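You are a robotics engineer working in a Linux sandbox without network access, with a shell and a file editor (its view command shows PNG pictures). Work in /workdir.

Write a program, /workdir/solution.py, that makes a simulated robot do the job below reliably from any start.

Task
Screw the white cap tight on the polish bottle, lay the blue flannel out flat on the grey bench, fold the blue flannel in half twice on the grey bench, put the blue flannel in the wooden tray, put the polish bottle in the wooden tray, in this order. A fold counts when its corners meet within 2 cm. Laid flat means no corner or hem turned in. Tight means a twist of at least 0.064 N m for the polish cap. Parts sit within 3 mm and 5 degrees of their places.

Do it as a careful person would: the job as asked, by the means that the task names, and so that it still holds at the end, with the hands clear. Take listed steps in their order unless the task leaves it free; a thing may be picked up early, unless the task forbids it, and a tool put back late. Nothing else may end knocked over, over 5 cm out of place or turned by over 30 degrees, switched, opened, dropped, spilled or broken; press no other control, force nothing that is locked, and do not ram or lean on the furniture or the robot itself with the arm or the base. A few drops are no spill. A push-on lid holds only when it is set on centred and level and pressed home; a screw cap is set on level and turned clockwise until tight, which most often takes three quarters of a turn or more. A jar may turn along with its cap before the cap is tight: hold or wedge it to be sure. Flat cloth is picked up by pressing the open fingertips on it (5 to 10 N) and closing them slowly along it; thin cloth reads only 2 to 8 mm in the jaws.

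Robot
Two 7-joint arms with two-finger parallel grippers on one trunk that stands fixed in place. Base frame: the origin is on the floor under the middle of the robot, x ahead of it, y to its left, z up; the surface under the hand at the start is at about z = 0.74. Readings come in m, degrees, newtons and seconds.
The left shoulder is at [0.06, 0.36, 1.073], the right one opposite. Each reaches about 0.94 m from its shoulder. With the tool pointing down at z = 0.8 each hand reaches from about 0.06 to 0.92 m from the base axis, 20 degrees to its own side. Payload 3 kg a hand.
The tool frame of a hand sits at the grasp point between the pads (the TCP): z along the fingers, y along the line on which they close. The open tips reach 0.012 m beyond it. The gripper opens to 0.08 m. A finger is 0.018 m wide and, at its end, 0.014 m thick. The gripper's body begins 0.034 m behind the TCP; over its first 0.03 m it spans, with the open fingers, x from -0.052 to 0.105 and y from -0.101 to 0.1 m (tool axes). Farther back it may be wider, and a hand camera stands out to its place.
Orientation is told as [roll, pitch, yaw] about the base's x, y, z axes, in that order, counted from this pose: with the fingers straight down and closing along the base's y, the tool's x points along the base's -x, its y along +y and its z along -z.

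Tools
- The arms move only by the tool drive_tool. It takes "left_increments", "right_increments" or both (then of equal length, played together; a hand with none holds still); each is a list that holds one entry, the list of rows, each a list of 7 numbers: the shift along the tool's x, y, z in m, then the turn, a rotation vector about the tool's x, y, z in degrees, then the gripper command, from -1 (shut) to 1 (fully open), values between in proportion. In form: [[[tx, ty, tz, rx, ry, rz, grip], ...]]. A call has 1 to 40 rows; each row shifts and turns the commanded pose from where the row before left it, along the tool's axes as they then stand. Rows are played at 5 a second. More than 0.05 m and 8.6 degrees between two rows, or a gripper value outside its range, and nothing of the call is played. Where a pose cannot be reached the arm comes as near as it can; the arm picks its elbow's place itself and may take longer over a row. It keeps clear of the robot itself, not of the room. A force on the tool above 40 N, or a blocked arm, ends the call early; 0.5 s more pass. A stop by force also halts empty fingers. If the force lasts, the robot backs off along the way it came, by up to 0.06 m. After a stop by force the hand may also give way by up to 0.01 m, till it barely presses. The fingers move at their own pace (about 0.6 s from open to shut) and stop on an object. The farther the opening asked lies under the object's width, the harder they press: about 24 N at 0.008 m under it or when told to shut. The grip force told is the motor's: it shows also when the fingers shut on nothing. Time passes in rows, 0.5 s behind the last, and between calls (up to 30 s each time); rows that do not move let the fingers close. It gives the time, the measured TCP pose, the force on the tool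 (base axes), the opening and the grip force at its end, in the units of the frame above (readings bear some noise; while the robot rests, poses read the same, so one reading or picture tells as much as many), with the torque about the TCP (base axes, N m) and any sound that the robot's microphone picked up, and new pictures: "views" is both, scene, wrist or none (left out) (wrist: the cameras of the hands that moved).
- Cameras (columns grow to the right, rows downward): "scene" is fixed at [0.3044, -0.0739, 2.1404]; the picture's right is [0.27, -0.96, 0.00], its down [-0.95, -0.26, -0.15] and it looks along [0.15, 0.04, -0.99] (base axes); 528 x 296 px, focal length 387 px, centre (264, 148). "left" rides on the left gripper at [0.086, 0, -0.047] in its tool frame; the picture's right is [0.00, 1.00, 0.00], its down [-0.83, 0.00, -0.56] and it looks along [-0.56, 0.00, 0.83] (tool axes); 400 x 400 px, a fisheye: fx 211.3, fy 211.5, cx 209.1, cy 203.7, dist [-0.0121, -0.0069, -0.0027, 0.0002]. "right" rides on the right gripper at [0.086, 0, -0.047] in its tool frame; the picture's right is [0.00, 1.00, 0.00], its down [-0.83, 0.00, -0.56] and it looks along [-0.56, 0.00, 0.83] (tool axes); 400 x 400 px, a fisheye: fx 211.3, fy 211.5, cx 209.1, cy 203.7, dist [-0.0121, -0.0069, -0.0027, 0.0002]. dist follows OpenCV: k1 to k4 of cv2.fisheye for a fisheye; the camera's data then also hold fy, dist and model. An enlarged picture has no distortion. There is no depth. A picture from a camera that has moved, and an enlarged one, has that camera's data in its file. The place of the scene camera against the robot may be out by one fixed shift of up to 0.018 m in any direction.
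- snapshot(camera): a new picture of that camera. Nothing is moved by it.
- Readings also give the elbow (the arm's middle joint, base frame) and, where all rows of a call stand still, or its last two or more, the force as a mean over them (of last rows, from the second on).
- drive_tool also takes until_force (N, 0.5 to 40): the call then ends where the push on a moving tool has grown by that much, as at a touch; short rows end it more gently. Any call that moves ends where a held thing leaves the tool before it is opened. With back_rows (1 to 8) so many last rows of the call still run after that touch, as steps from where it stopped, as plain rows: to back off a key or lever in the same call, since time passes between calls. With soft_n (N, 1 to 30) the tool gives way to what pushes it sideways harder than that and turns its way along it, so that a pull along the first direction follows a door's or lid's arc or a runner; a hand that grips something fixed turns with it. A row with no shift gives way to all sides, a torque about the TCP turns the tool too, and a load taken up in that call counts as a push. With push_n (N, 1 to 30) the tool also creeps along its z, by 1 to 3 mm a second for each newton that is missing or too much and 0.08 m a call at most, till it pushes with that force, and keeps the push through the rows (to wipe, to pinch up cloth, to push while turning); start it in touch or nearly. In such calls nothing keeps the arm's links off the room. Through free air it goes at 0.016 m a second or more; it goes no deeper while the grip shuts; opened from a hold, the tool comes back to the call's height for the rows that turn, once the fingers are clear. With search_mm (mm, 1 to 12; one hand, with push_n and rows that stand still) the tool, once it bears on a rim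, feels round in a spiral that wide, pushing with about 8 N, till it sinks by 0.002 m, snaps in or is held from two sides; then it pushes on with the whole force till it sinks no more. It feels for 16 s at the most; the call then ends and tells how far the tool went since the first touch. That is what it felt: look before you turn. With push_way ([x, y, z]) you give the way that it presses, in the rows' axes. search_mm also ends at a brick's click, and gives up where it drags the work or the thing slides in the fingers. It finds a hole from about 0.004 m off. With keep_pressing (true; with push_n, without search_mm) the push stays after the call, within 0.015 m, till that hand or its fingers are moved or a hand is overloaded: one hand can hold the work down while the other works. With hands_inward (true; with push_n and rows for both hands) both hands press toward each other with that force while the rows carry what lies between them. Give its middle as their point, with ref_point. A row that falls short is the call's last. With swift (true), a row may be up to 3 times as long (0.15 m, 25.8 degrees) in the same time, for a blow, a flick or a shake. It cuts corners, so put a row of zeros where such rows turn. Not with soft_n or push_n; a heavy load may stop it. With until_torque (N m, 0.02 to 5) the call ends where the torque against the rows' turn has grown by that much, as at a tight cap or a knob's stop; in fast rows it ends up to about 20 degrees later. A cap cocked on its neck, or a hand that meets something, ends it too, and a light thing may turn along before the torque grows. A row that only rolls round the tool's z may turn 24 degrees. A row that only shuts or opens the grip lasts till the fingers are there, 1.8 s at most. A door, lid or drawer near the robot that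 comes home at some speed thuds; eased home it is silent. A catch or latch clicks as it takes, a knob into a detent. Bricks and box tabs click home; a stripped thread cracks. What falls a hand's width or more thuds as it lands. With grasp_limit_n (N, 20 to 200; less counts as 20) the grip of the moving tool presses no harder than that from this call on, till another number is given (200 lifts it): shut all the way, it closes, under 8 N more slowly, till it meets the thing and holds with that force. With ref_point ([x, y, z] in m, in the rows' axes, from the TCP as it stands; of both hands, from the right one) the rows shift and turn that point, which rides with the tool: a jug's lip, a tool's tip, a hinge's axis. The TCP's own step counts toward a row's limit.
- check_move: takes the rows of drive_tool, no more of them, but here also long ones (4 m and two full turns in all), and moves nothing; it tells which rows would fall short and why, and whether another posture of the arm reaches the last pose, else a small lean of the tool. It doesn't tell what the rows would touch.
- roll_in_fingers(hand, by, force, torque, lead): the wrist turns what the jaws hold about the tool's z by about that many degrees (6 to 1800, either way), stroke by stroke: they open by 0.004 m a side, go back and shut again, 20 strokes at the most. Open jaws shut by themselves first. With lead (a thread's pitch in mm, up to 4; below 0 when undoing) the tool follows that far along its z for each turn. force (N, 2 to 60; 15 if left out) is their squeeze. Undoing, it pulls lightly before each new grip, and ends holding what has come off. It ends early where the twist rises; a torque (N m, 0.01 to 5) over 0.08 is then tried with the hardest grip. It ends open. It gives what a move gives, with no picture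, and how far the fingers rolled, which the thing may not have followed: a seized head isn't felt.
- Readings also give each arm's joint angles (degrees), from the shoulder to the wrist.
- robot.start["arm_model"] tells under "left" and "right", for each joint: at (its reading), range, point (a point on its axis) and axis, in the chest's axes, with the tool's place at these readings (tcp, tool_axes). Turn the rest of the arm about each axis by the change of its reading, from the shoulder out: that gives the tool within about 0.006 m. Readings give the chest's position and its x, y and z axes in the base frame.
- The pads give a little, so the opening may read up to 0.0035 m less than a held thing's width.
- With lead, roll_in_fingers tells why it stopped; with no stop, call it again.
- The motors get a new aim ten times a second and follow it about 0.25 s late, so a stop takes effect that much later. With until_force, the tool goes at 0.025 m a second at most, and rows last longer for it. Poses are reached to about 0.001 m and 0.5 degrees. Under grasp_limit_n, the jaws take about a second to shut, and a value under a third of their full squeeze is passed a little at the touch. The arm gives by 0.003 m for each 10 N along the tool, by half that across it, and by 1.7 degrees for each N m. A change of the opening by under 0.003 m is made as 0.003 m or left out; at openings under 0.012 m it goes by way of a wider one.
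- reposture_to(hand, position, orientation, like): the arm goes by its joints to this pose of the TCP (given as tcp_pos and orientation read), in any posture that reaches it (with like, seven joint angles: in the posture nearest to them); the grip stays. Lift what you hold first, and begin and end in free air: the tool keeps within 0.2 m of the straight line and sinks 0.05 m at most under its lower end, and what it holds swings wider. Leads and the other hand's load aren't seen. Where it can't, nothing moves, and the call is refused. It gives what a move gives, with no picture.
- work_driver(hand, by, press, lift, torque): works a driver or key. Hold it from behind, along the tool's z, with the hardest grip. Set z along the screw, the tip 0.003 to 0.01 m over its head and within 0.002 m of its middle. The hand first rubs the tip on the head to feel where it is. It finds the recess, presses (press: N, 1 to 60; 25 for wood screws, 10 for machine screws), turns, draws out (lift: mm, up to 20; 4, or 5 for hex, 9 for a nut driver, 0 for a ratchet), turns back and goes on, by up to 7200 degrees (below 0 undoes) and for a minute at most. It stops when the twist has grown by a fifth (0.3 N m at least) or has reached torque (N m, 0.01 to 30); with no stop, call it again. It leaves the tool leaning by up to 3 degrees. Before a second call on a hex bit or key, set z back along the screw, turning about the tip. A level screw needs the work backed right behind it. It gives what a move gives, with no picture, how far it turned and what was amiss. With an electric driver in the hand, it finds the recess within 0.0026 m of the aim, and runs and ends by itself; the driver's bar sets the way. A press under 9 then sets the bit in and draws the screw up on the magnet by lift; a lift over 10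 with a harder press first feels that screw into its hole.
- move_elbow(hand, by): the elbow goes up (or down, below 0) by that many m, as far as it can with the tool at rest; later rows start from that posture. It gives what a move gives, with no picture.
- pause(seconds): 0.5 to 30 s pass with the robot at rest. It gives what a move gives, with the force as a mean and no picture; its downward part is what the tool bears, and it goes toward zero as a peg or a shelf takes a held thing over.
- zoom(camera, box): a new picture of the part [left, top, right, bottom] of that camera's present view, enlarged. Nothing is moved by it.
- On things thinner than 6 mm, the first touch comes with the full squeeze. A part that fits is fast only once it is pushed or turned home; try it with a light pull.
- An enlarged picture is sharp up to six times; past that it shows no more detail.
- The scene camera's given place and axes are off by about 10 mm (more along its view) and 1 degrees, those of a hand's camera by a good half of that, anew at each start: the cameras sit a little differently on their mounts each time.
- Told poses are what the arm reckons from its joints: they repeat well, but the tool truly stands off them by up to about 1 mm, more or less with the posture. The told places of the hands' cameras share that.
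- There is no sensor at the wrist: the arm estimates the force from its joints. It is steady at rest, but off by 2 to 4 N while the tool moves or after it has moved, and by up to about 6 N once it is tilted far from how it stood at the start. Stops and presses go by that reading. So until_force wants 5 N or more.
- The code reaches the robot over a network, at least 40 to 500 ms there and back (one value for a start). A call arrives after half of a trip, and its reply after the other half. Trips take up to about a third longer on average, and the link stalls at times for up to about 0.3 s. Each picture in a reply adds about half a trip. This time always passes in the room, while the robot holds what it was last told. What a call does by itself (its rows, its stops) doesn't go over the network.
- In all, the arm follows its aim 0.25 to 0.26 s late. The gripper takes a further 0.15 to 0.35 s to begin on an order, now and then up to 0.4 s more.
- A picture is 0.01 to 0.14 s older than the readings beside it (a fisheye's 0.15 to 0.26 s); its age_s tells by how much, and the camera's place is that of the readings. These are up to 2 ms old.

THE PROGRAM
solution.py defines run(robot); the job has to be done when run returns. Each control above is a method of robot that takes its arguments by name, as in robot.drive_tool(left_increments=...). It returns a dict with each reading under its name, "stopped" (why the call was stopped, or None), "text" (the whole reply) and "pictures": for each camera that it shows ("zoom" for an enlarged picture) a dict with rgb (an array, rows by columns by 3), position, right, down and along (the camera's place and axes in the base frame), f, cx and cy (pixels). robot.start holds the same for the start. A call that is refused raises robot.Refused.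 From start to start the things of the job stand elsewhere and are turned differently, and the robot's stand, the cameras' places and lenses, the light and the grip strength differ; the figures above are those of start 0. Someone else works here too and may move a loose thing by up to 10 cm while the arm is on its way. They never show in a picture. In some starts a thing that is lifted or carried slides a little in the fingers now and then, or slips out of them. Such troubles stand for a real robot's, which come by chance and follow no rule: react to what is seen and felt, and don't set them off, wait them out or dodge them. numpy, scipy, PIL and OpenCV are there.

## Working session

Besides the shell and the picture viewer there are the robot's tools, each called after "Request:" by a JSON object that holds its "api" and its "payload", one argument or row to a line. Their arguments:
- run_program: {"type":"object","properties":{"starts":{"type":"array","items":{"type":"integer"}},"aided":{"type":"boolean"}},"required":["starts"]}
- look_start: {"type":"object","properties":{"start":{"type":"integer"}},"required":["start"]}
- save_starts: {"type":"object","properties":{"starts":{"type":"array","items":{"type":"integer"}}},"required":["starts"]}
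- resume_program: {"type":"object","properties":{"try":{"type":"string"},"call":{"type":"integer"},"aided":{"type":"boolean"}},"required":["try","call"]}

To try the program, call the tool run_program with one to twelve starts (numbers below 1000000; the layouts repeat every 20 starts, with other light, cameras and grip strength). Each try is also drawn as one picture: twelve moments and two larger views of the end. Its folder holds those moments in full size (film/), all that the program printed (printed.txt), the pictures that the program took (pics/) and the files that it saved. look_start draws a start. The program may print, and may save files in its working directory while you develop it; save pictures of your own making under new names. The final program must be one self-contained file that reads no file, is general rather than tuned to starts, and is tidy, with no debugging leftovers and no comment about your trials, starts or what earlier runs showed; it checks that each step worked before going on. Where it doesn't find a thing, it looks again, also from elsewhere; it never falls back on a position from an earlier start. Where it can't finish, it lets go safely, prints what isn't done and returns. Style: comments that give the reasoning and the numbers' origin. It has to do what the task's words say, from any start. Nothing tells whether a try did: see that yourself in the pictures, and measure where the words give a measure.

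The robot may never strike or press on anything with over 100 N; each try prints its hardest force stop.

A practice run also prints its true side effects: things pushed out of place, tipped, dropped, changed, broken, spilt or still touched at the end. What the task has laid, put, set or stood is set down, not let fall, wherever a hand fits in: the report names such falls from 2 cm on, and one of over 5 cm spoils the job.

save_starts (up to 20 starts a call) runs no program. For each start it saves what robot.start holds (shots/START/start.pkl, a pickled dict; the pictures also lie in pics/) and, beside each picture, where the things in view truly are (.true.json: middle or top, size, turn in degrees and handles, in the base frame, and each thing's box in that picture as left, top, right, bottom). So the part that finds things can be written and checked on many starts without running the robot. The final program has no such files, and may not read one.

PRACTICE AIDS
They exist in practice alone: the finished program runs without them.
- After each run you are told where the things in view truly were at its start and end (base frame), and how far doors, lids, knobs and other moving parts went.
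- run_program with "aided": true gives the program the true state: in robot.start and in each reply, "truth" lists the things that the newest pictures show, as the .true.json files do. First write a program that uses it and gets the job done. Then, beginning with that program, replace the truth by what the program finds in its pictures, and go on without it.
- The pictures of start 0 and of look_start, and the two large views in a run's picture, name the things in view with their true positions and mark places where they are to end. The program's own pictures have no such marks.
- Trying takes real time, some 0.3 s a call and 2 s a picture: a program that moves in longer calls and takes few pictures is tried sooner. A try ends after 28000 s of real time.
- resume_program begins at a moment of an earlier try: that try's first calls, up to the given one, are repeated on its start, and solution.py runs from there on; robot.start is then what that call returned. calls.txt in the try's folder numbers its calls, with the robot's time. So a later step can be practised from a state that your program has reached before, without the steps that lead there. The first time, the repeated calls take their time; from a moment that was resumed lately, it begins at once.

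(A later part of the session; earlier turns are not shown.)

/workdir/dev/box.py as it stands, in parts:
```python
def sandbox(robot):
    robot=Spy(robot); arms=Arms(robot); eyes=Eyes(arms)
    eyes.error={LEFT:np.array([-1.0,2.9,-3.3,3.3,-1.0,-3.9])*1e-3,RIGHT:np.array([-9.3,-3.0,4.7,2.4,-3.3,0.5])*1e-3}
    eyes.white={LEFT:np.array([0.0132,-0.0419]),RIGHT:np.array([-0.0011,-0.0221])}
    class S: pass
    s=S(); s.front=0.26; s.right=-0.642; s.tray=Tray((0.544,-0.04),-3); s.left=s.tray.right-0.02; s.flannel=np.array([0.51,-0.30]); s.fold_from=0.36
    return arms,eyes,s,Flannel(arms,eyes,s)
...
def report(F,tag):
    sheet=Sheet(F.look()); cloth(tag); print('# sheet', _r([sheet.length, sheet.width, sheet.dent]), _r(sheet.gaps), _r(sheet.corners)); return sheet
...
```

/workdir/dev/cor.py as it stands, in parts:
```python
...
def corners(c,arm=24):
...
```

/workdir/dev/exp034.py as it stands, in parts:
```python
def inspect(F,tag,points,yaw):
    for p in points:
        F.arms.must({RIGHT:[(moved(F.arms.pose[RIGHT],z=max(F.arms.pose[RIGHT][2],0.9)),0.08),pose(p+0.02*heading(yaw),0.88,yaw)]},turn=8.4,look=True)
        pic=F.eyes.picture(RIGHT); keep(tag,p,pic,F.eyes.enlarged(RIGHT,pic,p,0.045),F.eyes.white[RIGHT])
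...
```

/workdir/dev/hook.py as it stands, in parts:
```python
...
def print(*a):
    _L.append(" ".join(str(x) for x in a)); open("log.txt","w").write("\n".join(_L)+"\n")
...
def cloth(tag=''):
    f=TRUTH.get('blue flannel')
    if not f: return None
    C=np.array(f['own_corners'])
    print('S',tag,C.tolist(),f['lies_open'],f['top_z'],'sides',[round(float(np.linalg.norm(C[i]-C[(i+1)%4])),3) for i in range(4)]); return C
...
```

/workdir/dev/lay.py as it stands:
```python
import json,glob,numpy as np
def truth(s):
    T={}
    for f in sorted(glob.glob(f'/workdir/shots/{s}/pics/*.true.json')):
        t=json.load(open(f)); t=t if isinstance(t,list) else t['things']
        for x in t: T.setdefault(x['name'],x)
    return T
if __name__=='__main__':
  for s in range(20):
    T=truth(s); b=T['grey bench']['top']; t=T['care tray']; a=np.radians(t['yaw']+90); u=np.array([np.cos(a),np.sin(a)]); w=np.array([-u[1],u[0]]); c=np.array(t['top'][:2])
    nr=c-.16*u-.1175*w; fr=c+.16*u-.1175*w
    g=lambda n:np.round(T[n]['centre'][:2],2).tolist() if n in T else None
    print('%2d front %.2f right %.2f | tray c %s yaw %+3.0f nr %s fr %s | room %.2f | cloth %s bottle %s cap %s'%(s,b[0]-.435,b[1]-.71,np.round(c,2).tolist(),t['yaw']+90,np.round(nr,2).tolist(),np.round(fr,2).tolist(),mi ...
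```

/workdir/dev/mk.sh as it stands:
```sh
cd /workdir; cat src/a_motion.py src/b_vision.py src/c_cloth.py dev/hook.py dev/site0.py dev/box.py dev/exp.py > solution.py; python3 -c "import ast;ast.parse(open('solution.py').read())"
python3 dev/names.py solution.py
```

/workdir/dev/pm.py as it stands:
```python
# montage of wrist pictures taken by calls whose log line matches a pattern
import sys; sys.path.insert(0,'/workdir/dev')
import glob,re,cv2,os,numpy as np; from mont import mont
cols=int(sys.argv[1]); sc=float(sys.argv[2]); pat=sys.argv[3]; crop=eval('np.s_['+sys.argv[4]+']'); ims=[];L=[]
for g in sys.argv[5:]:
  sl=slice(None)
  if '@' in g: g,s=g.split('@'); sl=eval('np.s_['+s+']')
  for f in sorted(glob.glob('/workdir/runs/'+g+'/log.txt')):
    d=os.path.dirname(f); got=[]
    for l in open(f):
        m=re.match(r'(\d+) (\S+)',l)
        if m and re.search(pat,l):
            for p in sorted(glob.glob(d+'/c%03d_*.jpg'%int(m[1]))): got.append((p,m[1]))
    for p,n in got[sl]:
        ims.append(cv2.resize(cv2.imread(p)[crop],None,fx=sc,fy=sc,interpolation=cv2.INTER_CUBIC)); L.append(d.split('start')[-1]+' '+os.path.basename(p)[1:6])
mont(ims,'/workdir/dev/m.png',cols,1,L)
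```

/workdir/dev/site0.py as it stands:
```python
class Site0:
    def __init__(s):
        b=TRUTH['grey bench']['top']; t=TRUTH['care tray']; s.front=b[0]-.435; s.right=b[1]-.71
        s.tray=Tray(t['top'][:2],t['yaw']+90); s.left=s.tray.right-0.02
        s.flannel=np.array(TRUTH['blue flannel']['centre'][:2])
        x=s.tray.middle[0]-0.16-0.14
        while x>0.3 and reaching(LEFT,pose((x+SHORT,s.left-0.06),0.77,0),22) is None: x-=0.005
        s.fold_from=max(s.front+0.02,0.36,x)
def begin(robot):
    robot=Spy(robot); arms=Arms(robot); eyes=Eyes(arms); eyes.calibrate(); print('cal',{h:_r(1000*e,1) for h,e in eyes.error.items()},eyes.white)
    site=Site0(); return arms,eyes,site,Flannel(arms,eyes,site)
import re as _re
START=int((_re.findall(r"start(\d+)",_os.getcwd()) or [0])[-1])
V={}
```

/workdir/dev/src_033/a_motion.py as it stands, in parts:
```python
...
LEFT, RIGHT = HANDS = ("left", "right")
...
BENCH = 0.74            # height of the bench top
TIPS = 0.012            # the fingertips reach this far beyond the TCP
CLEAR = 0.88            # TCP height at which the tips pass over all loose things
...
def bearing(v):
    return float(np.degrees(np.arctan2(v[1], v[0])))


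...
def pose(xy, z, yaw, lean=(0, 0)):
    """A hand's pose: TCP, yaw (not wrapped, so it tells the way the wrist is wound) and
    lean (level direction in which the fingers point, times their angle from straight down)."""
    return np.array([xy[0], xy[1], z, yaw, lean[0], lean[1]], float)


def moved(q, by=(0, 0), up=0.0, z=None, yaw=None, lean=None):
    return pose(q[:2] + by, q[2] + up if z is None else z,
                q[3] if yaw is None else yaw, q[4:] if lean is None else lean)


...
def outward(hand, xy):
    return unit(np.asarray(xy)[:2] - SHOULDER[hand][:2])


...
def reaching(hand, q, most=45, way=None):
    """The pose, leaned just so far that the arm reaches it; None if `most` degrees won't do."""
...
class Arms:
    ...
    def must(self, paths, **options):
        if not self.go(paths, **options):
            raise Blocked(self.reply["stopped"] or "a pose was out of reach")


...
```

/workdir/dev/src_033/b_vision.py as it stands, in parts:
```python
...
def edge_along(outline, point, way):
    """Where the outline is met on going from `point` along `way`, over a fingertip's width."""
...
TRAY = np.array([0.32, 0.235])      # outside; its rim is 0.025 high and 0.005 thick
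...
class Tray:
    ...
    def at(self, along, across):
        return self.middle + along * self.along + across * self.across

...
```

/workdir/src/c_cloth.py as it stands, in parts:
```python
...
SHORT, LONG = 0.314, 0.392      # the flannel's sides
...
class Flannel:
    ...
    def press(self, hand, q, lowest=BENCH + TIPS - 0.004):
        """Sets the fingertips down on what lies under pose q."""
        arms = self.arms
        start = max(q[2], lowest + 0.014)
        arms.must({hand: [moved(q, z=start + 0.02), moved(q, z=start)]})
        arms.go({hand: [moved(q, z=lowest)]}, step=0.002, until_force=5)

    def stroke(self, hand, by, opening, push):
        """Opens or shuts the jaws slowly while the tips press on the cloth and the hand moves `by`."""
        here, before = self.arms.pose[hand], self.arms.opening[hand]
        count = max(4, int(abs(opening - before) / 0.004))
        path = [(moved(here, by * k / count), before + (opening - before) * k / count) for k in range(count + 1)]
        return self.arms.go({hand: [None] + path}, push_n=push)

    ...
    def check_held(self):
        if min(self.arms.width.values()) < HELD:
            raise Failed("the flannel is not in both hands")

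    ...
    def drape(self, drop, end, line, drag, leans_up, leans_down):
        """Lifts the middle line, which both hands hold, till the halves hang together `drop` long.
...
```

Request:
{"api": "resume_program", "payload": {
  "try": "033_start290",
  "call": 72,
  "aided": true
}}

```text
start 290: the program ran to its end; ended at 197 s after 9 calls; force stops 0; side effects: care flannel is still touched; picture: runs/036_start290/film.png
truly, at the start (base frame, m): polish bottle middle [0.317, 0.033, 0.792], turned -2.0 degrees; polish cap middle [0.322, -0.068, 0.748], turned -65.0 degrees; blue flannel middle [0.526, -0.468, 0.763], its own corners [[0.434, -0.427, 0.75], [0.52, -0.465, 0.741], [0.678, -0.508, 0.741], [0.493, -0.341, 0.741]], 29% lying open; grey bench top [0.695, 0.068, 0.74], turned -90.0 degrees; care tray top [0.544, -0.04, 0.745], turned -93.0 degrees; white power plug middle [0.413, 0.131, 0.745], turned -168.0 degrees; black power plug middle [0.463, 0.138, 0.745], turned -170.0 degrees; orange patch plug middle [0.363, 0.172, 0.746], turned -160.0 degrees; wooden tray middle [0.544, -0.04, 0.752], turned -93.0 degrees; white power lead middle [0.413, 0.24, 0.742]; blue patch plug middle [0.313, 0.255, 0.746], turned -162.0 degrees; orange patch lead middle [0.363, 0.275, 0.743]; black power lead middle [0.463, 0.29, 0.742]
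truly, at the end (base frame, m): polish bottle middle [0.317, 0.033, 0.792], turned -2.0 degrees; polish cap middle [0.322, -0.068, 0.748], turned -65.0 degrees; blue flannel middle [0.517, -0.298, 0.784], its own corners [[0.512, -0.391, 0.743], [0.524, -0.402, 0.757], [0.551, -0.413, 0.741], [0.518, -0.364, 0.741]], 30% lying open; grey bench top [0.695, 0.068, 0.74], turned -90.0 degrees; care tray top [0.544, -0.04, 0.745], turned -93.0 degrees; orange patch plug middle [0.363, 0.378, 0.746], turned -160.0 degrees; white power plug middle [0.413, 0.349, 0.745], turned -167.0 degrees; orange patch lead middle [0.363, 0.275, 0.743]; blue patch plug middle [0.313, 0.255, 0.746], turned -162.0 degrees; black power lead middle [0.463, 0.29, 0.742]; black power plug middle [0.413, 0.428, 0.745], turned -170.0 degrees; white power lead middle [0.413, 0.24, 0.742]; blue patch lead middle [0.313, 0.435, 0.743]; black power plug middle [0.463, 0.442, 0.745], turned -170.0 degrees; orange patch plug middle [0.363, 0.172, 0.746], turned -160.0 degrees; orange patch plug middle [0.363, 0.492, 0.746], turned -160.0 degrees
```

```bash
cd /workdir; python3 dev/st.py '036*' '.' 'cwd|variant'; grep "^S" runs/036*/log.txt
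```

```text
== 036_start290
  # cwd /workdir/runs/036_start290
  # variant {'span': 0.08, 'push': 7, 'inset': 0.022, 'lean': 0}
 fold1   0.5 top18 z1,2,1,1 0-3 (-10,-7) 1-2 (-11,-9) w30.2
 shut    0.45 top33 z2,3,1,1 0-3 (-5,-11) 1-2 (-18,-8) w4.3
 nip     0.45 top46 z2,3,1,1 0-3 (-5,-10) 1-2 (-19,-9) w4.3
 lift    0.3 top146 z3,18,1,1 (-7,-28) (6,-38) (33,-49) at (518,-364) MAX 59 w4.3
S fold1 [[0.348, -0.388, 0.741], [0.661, -0.401, 0.742], [0.672, -0.392, 0.741], [0.358, -0.381, 0.741]] 0.5 0.758 sides [0.313, 0.014, 0.314, 0.012]
S shut [[0.391, -0.413, 0.742], [0.625, -0.418, 0.743], [0.643, -0.41, 0.741], [0.396, -0.402, 0.741]] 0.45 0.773 sides [0.234, 0.02, 0.247, 0.012]
S nip [[0.391, -0.413, 0.742], [0.626, -0.418, 0.743], [0.645, -0.409, 0.741], [0.396, -0.403, 0.741]] 0.45 0.786 sides [0.235, 0.021, 0.249, 0.011]
S lift [[0.511, -0.392, 0.743], [0.524, -0.402, 0.758], [0.551, -0.413, 0.741], [0.518, -0.364, 0.741]] 0.3 0.886 sides [0.022, 0.034, 0.059, 0.029]
```

```bash
cd /workdir; cat > dev/exp.py <<'E'
def both_plies(F,sheet,P):
    arms,tray=F.arms,F.site.tray; ahead,left=sheet.ahead,sheet.left
    edge=edge_along(sheet.outline,sheet.corners[1:3].mean(0)+0.03*left+P.get('off',0)*ahead,-left)
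    fold=edge_along(sheet.outline,edge+0.1*left,left)
    q=pose(edge+P['inset']*left,0.77,bearing(left)-180,P['lean']*left)
    arms.must({RIGHT:[(moved(q,z=0.95),P['span']),moved(q,z=0.80)]},turn=8.4)
    F.press(RIGHT,q); F.stroke(RIGHT,np.zeros(2),0.0,P['push'])
    arms.must({RIGHT:[moved(arms.pose[RIGHT],up=0.015,lean=25*left)]},look=True); cloth('nip')
    grasp = reaching(LEFT, pose(fold - 0.022 * left, BENCH + TIPS, bearing(left) - 180, -10 * left), 15, -left)
    arms.must({LEFT: [(moved(grasp, 0.06 * left, z=CLEAR), P['lspan']), moved(grasp, z=0.80)]}, turn=8.4)
    F.press(LEFT, moved(grasp, z=0.77)); F.stroke(LEFT, np.zeros(2), 0.0, 7)
    arms.must({LEFT: [moved(arms.pose[LEFT], up=0.015)]}, look=True); cloth('pinch')
    F.check_held()
    beside, along = -TRAY[1] / 2 - 0.055, TRAY[0] / 2 - 0.03
    while reaching(LEFT, pose(tray.at(along, beside), 0.765, 0), 17) is None: along -= 0.005
    end = tray.at(along, beside - np.linalg.norm((arms.pose[LEFT] - arms.pose[RIGHT])[:2]) / 2)
    F.drape(SHORT / 2-P.get('less',0.008), end, bearing(tray.across), 0.13, (15, 25), (12, 25))
    arms.must({h: [(None, 0.03)] * 3 + [moved(arms.pose[h], -0.02 * arms.pose[h][4:] / 20, z=CLEAR)] for h in HANDS})
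def run(robot):
    arms,eyes,site,F=sandbox(robot)
    n=int((_re.findall(r"(\d+)_start",_os.getcwd()) or [37])[-1])-37
    P=[dict(span=0.08,push=7,inset=0.018,lean=0,lspan=0.046),dict(span=0.08,push=7,inset=0.018,lean=0,lspan=0.08)][n%2]
    print('# variant',P)
    try:
        sheet=report(F,'fold1'); both_plies(F,sheet,P); sheet=report(F,'fold2')
        inspect(F,'two',sheet.corners[1:2],-100+bearing(outward(RIGHT,sheet.corners[1])))
    except Failed as e: print('FAILED',e)
E
sh dev/mk.sh
```

```text
(no output)
```

Request:
{"api": "resume_program", "payload": {
  "try": "033_start290",
  "call": 72,
  "aided": true
}}

```text
start 290: the program ran to its end; ended at 238 s after 20 calls; force stops 0; side effects: none; picture: runs/037_start290/film.png
truly, at the start (base frame, m): polish bottle middle [0.317, 0.033, 0.792], turned -2.0 degrees; polish cap middle [0.322, -0.068, 0.748], turned -65.0 degrees; blue flannel middle [0.526, -0.468, 0.763], its own corners [[0.434, -0.427, 0.75], [0.52, -0.465, 0.741], [0.678, -0.508, 0.741], [0.493, -0.341, 0.741]], 29% lying open; grey bench top [0.695, 0.068, 0.74], turned -90.0 degrees; care tray top [0.544, -0.04, 0.745], turned -93.0 degrees; white power plug middle [0.413, 0.131, 0.745], turned -168.0 degrees; black power plug middle [0.463, 0.138, 0.745], turned -170.0 degrees; orange patch plug middle [0.363, 0.172, 0.746], turned -160.0 degrees; wooden tray middle [0.544, -0.04, 0.752], turned -93.0 degrees; white power lead middle [0.413, 0.24, 0.742]; blue patch plug middle [0.313, 0.255, 0.746], turned -162.0 degrees; orange patch lead middle [0.363, 0.275, 0.743]; black power lead middle [0.463, 0.29, 0.742]
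truly, at the end (base frame, m): polish bottle middle [0.317, 0.033, 0.792], turned -2.0 degrees; blue flannel middle [0.604, -0.303, 0.749], its own corners [[0.532, -0.407, 0.741], [0.55, -0.378, 0.741], [0.513, -0.376, 0.741], [0.554, -0.398, 0.741]], 25% lying open; grey bench top [0.695, 0.068, 0.74], turned -90.0 degrees; care tray top [0.544, -0.04, 0.745], turned -93.0 degrees; black power lead middle [0.463, 0.29, 0.742]; pedalboard middle [0.606, 0.435, 0.78], turned -90.0 degrees; wooden tray middle [0.544, -0.04, 0.752], turned -93.0 degrees; tailpiece middle [0.625, -0.815, 0.747], turned -94.0 degrees
```

Request:
{"api": "resume_program", "payload": {
  "try": "033_start290",
  "call": 72,
  "aided": true
}}

```text
start 290: the program ran to its end; ended at 246 s after 20 calls; force stops 0; side effects: none; picture: runs/038_start290/film.png
truly, at the start (base frame, m): polish bottle middle [0.317, 0.033, 0.792], turned -2.0 degrees; polish cap middle [0.322, -0.068, 0.748], turned -65.0 degrees; blue flannel middle [0.526, -0.468, 0.763], its own corners [[0.434, -0.427, 0.75], [0.52, -0.465, 0.741], [0.678, -0.508, 0.741], [0.493, -0.341, 0.741]], 29% lying open; grey bench top [0.695, 0.068, 0.74], turned -90.0 degrees; care tray top [0.544, -0.04, 0.745], turned -93.0 degrees; white power plug middle [0.413, 0.131, 0.745], turned -168.0 degrees; black power plug middle [0.463, 0.138, 0.745], turned -170.0 degrees; orange patch plug middle [0.363, 0.172, 0.746], turned -160.0 degrees; wooden tray middle [0.544, -0.04, 0.752], turned -93.0 degrees; white power lead middle [0.413, 0.24, 0.742]; blue patch plug middle [0.313, 0.255, 0.746], turned -162.0 degrees; orange patch lead middle [0.363, 0.275, 0.743]; black power lead middle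 [0.463, 0.29, 0.742]
truly, at the end (base frame, m): polish bottle middle [0.317, 0.033, 0.792], turned -2.0 degrees; blue flannel middle [0.612, -0.295, 0.746], its own corners [[0.527, -0.385, 0.741], [0.55, -0.388, 0.741], [0.508, -0.363, 0.742], [0.539, -0.377, 0.742]], 27% lying open; grey bench top [0.695, 0.068, 0.74], turned -90.0 degrees; care tray top [0.544, -0.04, 0.745], turned -93.0 degrees; black power lead middle [0.463, 0.29, 0.742]; pedalboard middle [0.606, 0.435, 0.78], turned -90.0 degrees; wooden tray middle [0.544, -0.04, 0.752], turned -93.0 degrees
```

```bash
cd /workdir; python3 dev/st.py '03[78]*' '.' 'cwd|variant|sheet'; python3 dev/pm.py 4 0.8 'inspect|drape|both_plies' ':,:' '037*' '038*' 
```

```text
== 038_start290
  # variant {'span': 0.08, 'push': 7, 'inset': 0.018, 'lean': 0, 'lspan': 0.08}
 fold1   0.5 top18 z1,2,1,1 0-3 (-10,-7) 1-2 (-11,-9) w30.2
  # sheet [0.318, 0.198, 0.001] [0.001, 0.006, 0.009, 0.0] [[0.361, -0.19], [0.348, -0.391], [0.67, -0.4], [0.674, -0.206]]
 nip     0.44 top47 z1,1,2,1 0-3 (-6,-11) 1-2 (-23,-9) w4.3
 pinch   0.4 top50 z1,2,2,1 0-3 (-9,-8) 1-2 (-21,-11) w3.5
 hang    0.09 top195 z40,47,12,55 (-8,-4) (39,1) (31,13) at (374,-368) MAX 54 w3.5 w4.3
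 down    0.23 top50 z2,1,1,3 (-12,-8) (12,-10) (-31,14) at (540,-378) MAX 49 w3.5 w4.6
 fold2   0.27 top26 z1,1,2,2 (-12,-8) (11,-11) (-31,14) at (539,-377) MAX 48 w30.4
  # sheet [0.168, 0.198, 0.001] [0.001, 0.02, 0.001, 0.001] [[0.552, -0.187], [0.505, -0.381], [0.687, -0.403], [0.704, -0.206]]
== 037_start290
  # variant {'span': 0.08, 'push': 7, 'inset': 0.018, 'lean': 0, 'lspan': 0.046}
 fold1   0.5 top18 z1,2,1,1 0-3 (-10,-7) 1-2 (-11,-9) w30.2
  # sheet [0.318, 0.198, 0.001] [0.001, 0.006, 0.009, 0.001] [[0.361, -0.19], [0.348, -0.391], [0.67, -0.4], [0.674, -0.206]]
 nip     0.44 top51 z1,1,2,1 0-3 (-6,-12) 1-2 (-23,-9) w3.5
 pinch   0.42 top49 z1,1,2,1 0-3 (-9,-9) 1-2 (-24,-10) w4.1
 hang    0.1 top195 z40,52,20,53 (-3,-4) (41,-8) (33,-11) at (379,-363) MAX 47 w4.1 w3.5
 down    0.23 top49 z1,1,1,1 (-18,-10) (-4,20) (-42,21) at (555,-398) MAX 46 w4.1 w3.5
 fold2   0.25 top41 z1,1,1,1 (-22,-9) (-4,20) (-41,22) at (554,-398) MAX 46 w29.6
  # sheet [0.167, 0.187, 0.003] [0.004, 0.022, 0.001, 0.003] [[0.527, -0.205], [0.513, -0.409], [0.687, -0.384], [0.686, -0.212]]
```

View /workdir/dev/m.png

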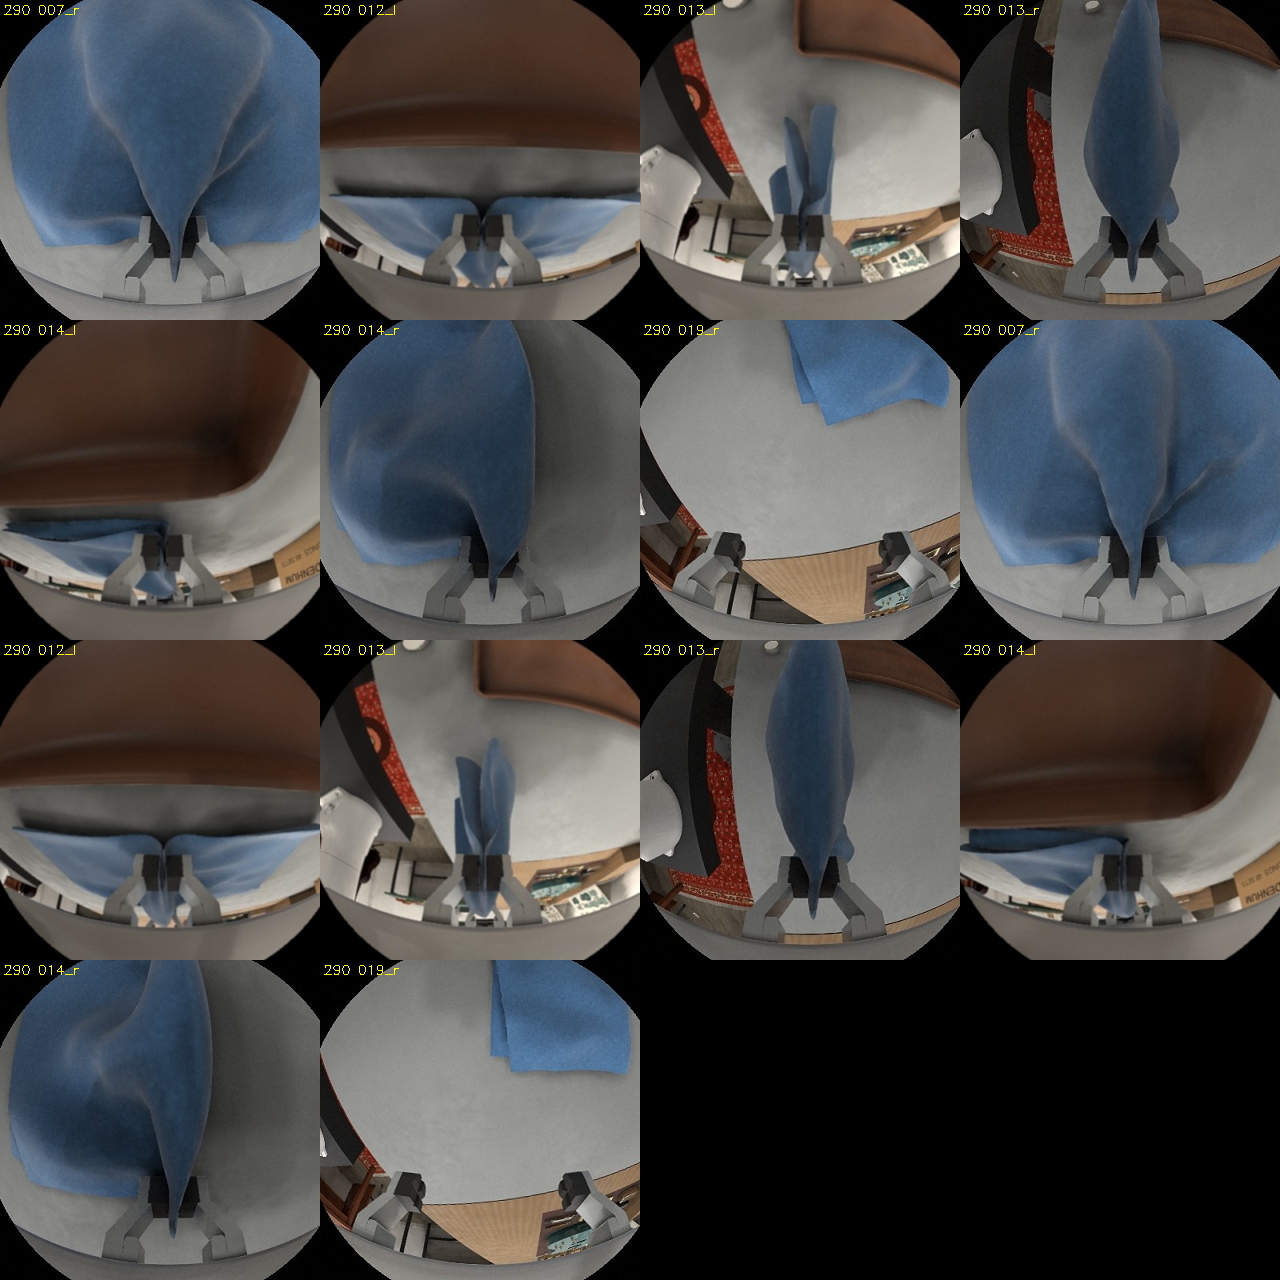

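```bash
cd /workdir; cat dev/t11.py; python3 dev/t11.py | cut -c1-200
```

```text
import glob,re,ast,numpy as np
rows=[]
for f in sorted(glob.glob('/workdir/runs/0[3][1-9]*/log.txt')):
    L=open(f).read().split('\n'); C=None; P={}; H=None
    for l in L:
        m=re.match(r'S (\w+) (\[\[.*\]\])',l)
        if m and m[1] in('flat','look'): C=np.array(ast.literal_eval(m[2]))[:,:2]*1000; P={}; Z=np.array(ast.literal_eval(m[2]))[:,2]*1000
        k=re.match(r'\d+ fold_once\S+ \S+ ([lr])(\[.*?\]).*stopped in',l)
        if k: P[k[1]]=np.array(ast.literal_eval(k[2]))[:2]*1000
        if m and m[1]=='hang' and H is None: H=np.array(ast.literal_eval(m[2]))*1000
        if m and m[1]=='fold1' and len(P)==2:
            D=np.array(ast.literal_eval(m[2]))*1000
            o=np.argsort([(np.degrees(np.arctan2(*(p-C.mean(0))[::-1]))-90)%360 for p in C]); C=C[o]; D=D[o]
            H=H[o] if H is not None else D*0
            hems=C[0]+C[3]-C[1]-C[2]; u=C[2]+C[3]-C[0]-C[1]; sk=hems@u/np.linalg.norm(u)/np.linalg.norm(hems)
            for h,a,b in(('l',0,3),('r',1,2)):
                u=(C[b]-C[a]); n=np.linalg.norm(u); u/=n
                rows.append((round((P[h]-(C[a]+C[b])/2)@u,1),round((P[h]-C[a])@u,1),h,f.split('/')[-2],round(n),round(H[a,2]-H[b,2]),np.round(D[a,:2]-D[b,:2]).tolist(),round(sk,3)))
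            break
for h in 'lr':
  for r in sorted(r for r in rows if r[2]==h): print(*r)
-7.8 189.3 l 034_start700 394 21 [0.0, 12.0] -0.029
-6.6 186.3 l 034_start517 386 29 [-9.0, 25.0] -0.037
-6.3 190.2 l 034_start525 393 14 [2.0, 14.0] -0.031
-5.5 190.7 l 033_start324 392 12 [-15.0, 13.0] -0.015
-3.2 189.3 l 034_start590 385 5 [2.0, 12.0] -0.041
-2.7 193.1 l 034_start494 392 3 [12.0, -8.0] -0.03
-2.5 190.4 l 034_start661 386 3 [8.0, -10.0] -0.045
-2.4 192.8 l 033_start290 390 1 [-10.0, -7.0] -0.025
-2.1 194.5 l 033_start465 393 7 [-12.0, -10.0] -0.036
-1.3 190.8 l 033_start437 384 4 [-13.0, -5.0] -0.043
-0.3 196.9 l 033_start274 394 5 [3.0, -10.0] -0.03
0.3 197.0 l 031_start134 393 0 [-5.0, -7.0] -0.027
0.4 193.6 l 033_start353 386 3 [-9.0, -4.0] -0.01
1.2 196.3 l 033_start307 390 3 [-11.0, -14.0] -0.044
1.8 195.9 l 031_start70 388 0 [-11.0, -3.0] -0.023
1.8 196.0 l 031_start49 389 0 [8.0, -10.0] -0.024
1.9 198.4 l 031_start27 393 0 [2.0, -8.0] -0.029
4.0 199.1 l 031_start209 390 0 [6.0, -17.0] -0.03
5.0 201.5 l 031_start234 393 0 [11.0, -5.0] -0.028
5.8 193.6 l 034_start567 376 1 [-13.0, -14.0] -0.059
7.7 199.2 l 031_start197 383 0 [3.0, -9.0] -0.047
-12.9 182.1 r 034_start590 390 31 [7.0, 23.0] -0.041
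-12.1 185.1 r 034_start517 394 31 [-10.0, 29.0] -0.037
-11.8 184.4 r 034_start661 392 35 [13.0, 29.0] -0.045
-11.6 182.5 r 034_start700 388 32 [3.0, 28.0] -0.029
-10.5 185.3 r 031_start234 392 0 [15.0, 29.0] -0.028
-10.3 181.0 r 034_start525 383 36 [5.0, 25.0] -0.031
-9.8 186.2 r 034_start494 392 33 [17.0, 28.0] -0.03
-8.9 186.7 r 031_start49 391 0 [13.0, 26.0] -0.024
-8.0 187.7 r 034_start567 391 20 [-17.0, 11.0] -0.059
-8.0 188.6 r 031_start134 393 0 [-4.0, 9.0] -0.027
-7.6 187.1 r 031_start197 389 0 [8.0, 20.0] -0.047
-6.7 189.3 r 033_start274 392 22 [8.0, 24.0] -0.03
-6.6 190.4 r 033_start465 394 6 [-12.0, -6.0] -0.036
-6.3 190.3 r 033_start307 393 5 [-10.0, -5.0] -0.044
-6.2 189.4 r 031_start209 391 0 [3.0, 14.0] -0.03
-6.1 191.1 r 033_start437 394 -1 [-12.0, -6.0] -0.043
-5.9 188.3 r 031_start27 388 0 [4.0, 17.0] -0.029
-4.4 190.7 r 033_start324 390 8 [-7.0, 6.0] -0.015
-2.8 193.2 r 031_start70 392 0 [-9.0, -7.0] -0.023
-2.6 193.3 r 033_start290 392 -3 [-11.0, -9.0] -0.025
0.6 196.7 r 033_start353 392 1 [-6.0, -7.0] -0.01
```

```bash
cd /workdir; python3 dev/lay.py; cat dev/mock.py | head -90
```

```text
 0 front 0.31 right -0.59 | tray c [0.64, -0.01] yaw -12 nr [0.46, -0.1] fr [0.77, -0.16] | room 0.43 | cloth [0.52, -0.34] bottle [0.39, -0.17] cap [0.39, -0.02]
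 1 front 0.31 right -0.59 | tray c [0.62, 0.02] yaw  +2 nr [0.46, -0.1] fr [0.78, -0.09] | room 0.49 | cloth [0.58, -0.37] bottle [0.41, 0.14] cap [0.32, -0.17]
 2 front 0.36 right -0.54 | tray c [0.75, 0.08] yaw  -1 nr [0.59, -0.03] fr [0.91, -0.04] | room 0.50 | cloth [0.63, -0.33] bottle [0.52, -0.02] cap [0.5, 0.06]
 3 front 0.41 right -0.49 | tray c [0.71, 0.1] yaw  +3 nr [0.56, -0.02] fr [0.88, -0.0] | room 0.47 | cloth [0.63, -0.26] bottle [0.44, 0.3] cap [0.46, -0.03]
 4 front 0.31 right -0.59 | tray c [0.62, -0.02] yaw  +3 nr [0.46, -0.14] fr [0.78, -0.13] | room 0.45 | cloth [0.53, -0.34] bottle [0.37, -0.09] cap [0.37, -0.02]
 5 front 0.26 right -0.44 | tray c [0.63, 0.15] yaw  +0 nr [0.47, 0.04] fr [0.79, 0.04] | room 0.48 | cloth [0.51, -0.22] bottle [0.4, 0.24] cap [0.41, 0.01]
 6 front 0.26 right -0.64 | tray c [0.51, -0.06] yaw  +6 nr [0.36, -0.2] fr [0.68, -0.16] | room 0.45 | cloth [0.45, -0.41] bottle [0.39, -0.25] cap [0.3, 0.14]
 7 front 0.31 right -0.59 | tray c [0.72, 0.01] yaw +11 nr [0.58, -0.13] fr [0.9, -0.07] | room 0.46 | cloth [0.6, -0.4] bottle [0.48, -0.01] cap [0.36, 0.11]
 8 front 0.26 right -0.34 | tray c [0.62, 0.26] yaw  +2 nr [0.46, 0.14] fr [0.78, 0.15] | room 0.48 | cloth [0.47, -0.08] bottle [0.4, 0.23] cap [0.44, 0.05]
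 9 front 0.36 right -0.54 | tray c [0.72, 0.03] yaw  -2 nr [0.56, -0.08] fr [0.88, -0.09] | room 0.45 | cloth [0.57, -0.32] bottle [0.49, 0.13] cap [0.48, 0.04]
10 front 0.26 right -0.64 | tray c [0.54, -0.04] yaw  -3 nr [0.38, -0.15] fr [0.7, -0.17] | room 0.48 | cloth [0.53, -0.47] bottle [0.32, 0.03] cap [0.32, -0.07]
11 front 0.41 right -0.49 | tray c [0.77, 0.11] yaw +11 nr [0.63, -0.04] fr [0.95, 0.02] | room 0.45 | cloth [0.63, -0.28] bottle [0.55, -0.06] cap [0.5, 0.18]
12 front 0.41 right -0.59 | tray c [0.75, 0.01] yaw  +5 nr [0.6, -0.12] fr [0.92, -0.09] | room 0.47 | cloth [0.68, -0.38] bottle [0.5, 0.05] cap [0.53, -0.1]
13 front 0.41 right -0.49 | tray c [0.72, 0.08] yaw  +5 nr [0.57, -0.05] fr [0.89, -0.02] | room 0.44 | cloth [0.61, -0.26] bottle [0.46, 0.25] cap [0.44, -0.03]
14 front 0.26 right -0.54 | tray c [0.56, 0.05] yaw  +8 nr [0.42, -0.09] fr [0.73, -0.04] | room 0.45 | cloth [0.54, -0.29] bottle [0.34, -0.01] cap [0.35, 0.17]
15 front 0.26 right -0.44 | tray c [0.61, 0.14] yaw  -7 nr [0.44, 0.04] fr [0.75, -0.0] | room 0.44 | cloth [0.48, -0.21] bottle [0.3, -0.01] cap [0.37, 0.25]
16 front 0.41 right -0.69 | tray c [0.7, -0.09] yaw  -2 nr [0.54, -0.2] fr [0.86, -0.22] | room 0.48 | cloth [0.71, -0.46] bottle [0.49, 0.03] cap [0.46, -0.16]
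17 front 0.26 right -0.64 | tray c [0.63, -0.03] yaw  -1 nr [0.47, -0.14] fr [0.79, -0.15] | room 0.50 | cloth [0.5, -0.39] bottle [0.34, 0.04] cap [0.37, -0.28]
18 front 0.36 right -0.54 | tray c [0.73, 0.03] yaw  -1 nr [0.57, -0.08] fr [0.89, -0.09] | room 0.46 | cloth [0.66, -0.28] bottle [0.49, 0.03] cap [0.47, 0.16]
19 front 0.36 right -0.59 | tray c [0.62, -0.02] yaw  -1 nr [0.46, -0.13] fr [0.78, -0.14] | room 0.45 | cloth [0.68, -0.34] bottle [0.44, -0.21] cap [0.43, 0.15]
# kinematic stand-in for smoke tests: python3 dev/mock.py START
import sys,os,pickle,numpy as np,cv2
sys.path.insert(0,'/workdir/dev'); from lay import truth
from scipy.spatial.transform import Rotation as Rot
START=int(sys.argv[1]); d=f'/tmp/mock/start{START}'; os.makedirs(d,exist_ok=True); os.chdir(d)
S={}; exec(compile(open('/workdir/solution.py').read(),'solution.py','exec'),S)
T=truth(START%20); st=pickle.load(open(f'/workdir/shots/{START%20}/start.pkl','rb'))
W=dict(cloth=np.array(T['blue flannel']['own_corners'])[[3,0,2],:2],bottle=np.array(T['polish bottle']['centre'][:2]),cap=np.array([*T['polish cap']['centre'][:2],.757]) if 'polish cap' in T else np.array([.44,.05,.757]),capped=False,turned=0)
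tray=S['Tray'](T['care tray']['top'][:2],T['care tray']['yaw']+90); front=T['grey bench']['top'][0]-.435
def rect(c,yaw,l,w): u=S['heading'](yaw); v=S['leftward'](u); return np.array([c-u*l/2+v*w/2,c-u*l/2-v*w/2,c+u*l/2-v*w/2,c+u*l/2+v*w/2])
def render(p,n):
    px=np.stack(np.meshgrid(np.arange(n),np.arange(n)),-1); q=(px-[p['cx'],p['cy']])/p['f']
    if p.get('model'): r=np.linalg.norm(q,axis=-1,keepdims=True)+1e-9; v=np.dstack([q/r*np.sin(r),np.cos(r)])
    else: v=np.dstack([q,np.ones((n,n))])
    v=v@np.array([p['right'],p['down'],p['along']]); at=lambda z:p['position'][:2]+v[...,:2]*((z-p['position'][2])/np.minimum(v[...,2:],-1e-3))
    im=np.full((n,n,3),120,'u1'); im[at(.74)[...,0]<front]=(50,40,35); im[tray.outside(at(.765))<0]=(85,55,42)
    xy=at(.742); C=W['cloth']; sd=np.array([(xy-a)@S['leftward'](b-a) for a,b in zip(C,np.roll(C,-1,0))]); im[((sd>0).all(0)|(sd<0).all(0))&(xy[...,0]>front)]=(50,85,130)
    im[np.linalg.norm(at(W['cap'][2])-W['cap'][:2],axis=-1)<.0125]=215
    for z in np.arange(.74,.826,.004): im[np.linalg.norm(at(z)-W['bottle'],axis=-1)<.021]=(95,45,12)
    im[np.linalg.norm(at(.845)-W['bottle'],axis=-1)<.011]=(95,45,12)
    im[np.linalg.norm(at(.848 if W['capped'] else .8455)-W['bottle'],axis=-1)<(.0125 if W['capped'] else .0082)]=215
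    return im
class Robot:
    class Refused(Exception): pass
    def __init__(s):
        s.t=0; s.p={h:np.array(st[h+'_tcp_pos']) for h in S['HANDS']}; s.R={h:np.diag([-1.,1,-1]) for h in s.p}; s.w={h:.08 for h in s.p}; s.yaw={h:0. for h in s.p}; s.held={h:None for h in s.p}
        s.start=dict(st,**s.reply([])); s.start['pictures']=st['pictures']
    def cam(s,h):
        R=s.R[h]; return dict(position=s.p[h]+R@[.086,0,-.047],right=R@[0,1,0],down=R@[-.829,0,-.559],along=R@[-.559,0,.829],f=211.,fy=211.,cx=205.,cy=203.,dist=[0,0,0,0],model='fisheye')
    def reply(s,views,stopped=None,text=''):
        r=dict(time_s=s.t,stopped=stopped,text=text,pictures={})
        for h in s.p:
            r[h+'_tcp_pos']=s.p[h].copy(); r[h+'_orientation']=Rot.from_matrix(s.R[h]@np.diag([-1.,1,-1])).as_euler('xyz',degrees=True); r[h+'_width']=max(s.w[h],{'cap':.024,'bottle':.041,None:.003}[s.held[h]])
            r[h+'_grasp_force']=0; r[h+'_contact_force']=[0,0,0]; r[h+'_ft_torque']=[0,0,0]
            j=S['SIDE'][h]*(s.yaw[h]-S['bearing'](S['outward'](h,s.p[h]))); r[h+'_joint angles']=[0]*6+[j]
            if not -209<j<119: print('JOINT7',h,round(j),sys._getframe(5).f_code.co_name)
            if h in views: c=s.cam(h); r['pictures'][h]=dict(c,rgb=render(c,400))
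        C=W['cloth'] if len(W['cloth'])==4 else W['cloth'][[0,1,2,2]]
        r['truth']=[v for k,v in T.items() if k!='blue flannel']+[dict(T['blue flannel'],own_corners=np.c_[C,[.741]*4].tolist())]
        return r
    def drive_tool(s,views=None,**k):
        hs=[h for h in s.p if h+'_increments' in k]; stop=None
        for h in hs:
            rows=k[h+'_increments'][0]; assert 0<len(rows)<=40; s.t+=.2*len(rows)/len(hs)+.5
            for r in rows:
                r=np.array(r); assert np.linalg.norm(r[:3])<=.05 and abs(r[6])<=1+1e-9 and (np.linalg.norm(r[3:6])<=8.6 or (np.linalg.norm(np.r_[r[:3]*100,r[3:5]])<1e-3 and abs(r[5])<=24)),r
                s.p[h]=s.p[h]+s.R[h]@r[:3]; s.R[h]=s.R[h]@Rot.from_rotvec(r[3:6],degrees=True).as_matrix(); s.yaw[h]-=r[5]; s.w[h]=(r[6]+1)*.04
                onb=np.linalg.norm(s.p[h][:2]-W['bottle'])<.008; floor=.752
                if s.w[h]<.02 and not s.held[h]:
                    if onb and s.p[h][2]<.83: s.held[h]='bottle'
                    elif np.linalg.norm(s.p[h]-W['cap'])<.012: s.held[h]='cap'
                if s.w[h]>{'cap':.026,'bottle':.043,None:0}[s.held[h]]: s.held[h]=None
                if s.held[h]=='bottle': W['bottle']=s.p[h][:2].copy(); floor=.815+.005*(tray.outside(W['bottle'])<0)
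                if s.held[h]=='cap' and not W['capped']:
                    W['cap']=s.p[h]+[0,0,.002]
                    if onb and s.p[h][2]<.852: W['capped']=True
                if W['capped']: W['cap']=np.append(W['bottle'],.848)
                if onb and s.held[h]=='cap': floor=.8505 if W['turned']<200 else .8475; W['turned']+=r[5]
                elif onb and s.w[h]<.01 and not s.held[h]: floor=.861
                if s.p[h][2]<floor and (k.get('until_force') or k.get('push_n')):
                    s.p[h][2]=floor
                    if k.get('until_force'): stop='the push grew'; break
        return s.reply(hs if views else [],stop)
    def check_move(s,**k): return dict(text='ok')
    def snapshot(s,camera): return s.reply([camera]) if camera!='scene' else dict(s.reply([]),pictures=st['pictures'])
    def pause(s,seconds): return s.reply([])
    def zoom(s,camera,box):
        c=s.cam(camera); q=(np.array([box[0]+box[2],box[1]+box[3]])/2-[c['cx'],c['cy']])/211; r=np.linalg.norm(q)+1e-9
        a=np.append(q/r*np.sin(r),np.cos(r))@np.array([c['right'],c['down'],c['along']]); rt=S['unit'](np.cross(c['down'],a))
        z=dict(position=c['position'],along=a,right=rt,down=np.cross(a,rt),cx=250.,cy=250.,f=250/np.tan((box[2]-box[0])/2/211)); return dict(s.reply([]),pictures={'zoom':dict(z,rgb=render(z,500))})
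F=S['Flannel']; R=Robot()
def after(name,fn):
    old=getattr(F,name)
    def new(self,*a,**k): r=old(self,*a,**k); fn(self,*a); return r
    setattr(F,name,new)
after('bring_near',lambda f,c:W.update(cloth=W['cloth']+R.p['right'][:2]-c.tip))
after('hang_and_lay',lambda f,a,b:W.update(cloth=rect((R.p['left']+R.p['right'])[:2]/2-[.196,0],0,.389,.311)))
after('draw_on',lambda f,s,by:W.update(cloth=W['cloth']+[by,0]))
after('drape',lambda f,drop,end,line,*a:W.update(cloth=rect(f.middle,line-90,drop,.311 if drop>.17 else .196)))
after('into_tray',lambda f,*a:W.update(cloth=rect(f.middle,S['bearing'](tray.along),.157,.196)))
S['run'](R); print(START,'t=%.0f'%R.t)
if os.path.exists('log.txt'): print(*[l[:150] for l in open('log.txt').read().split('\n') if l.startswith(tuple(sys.argv[2:]) or ('FAILED','Not'))],sep='\n')
```

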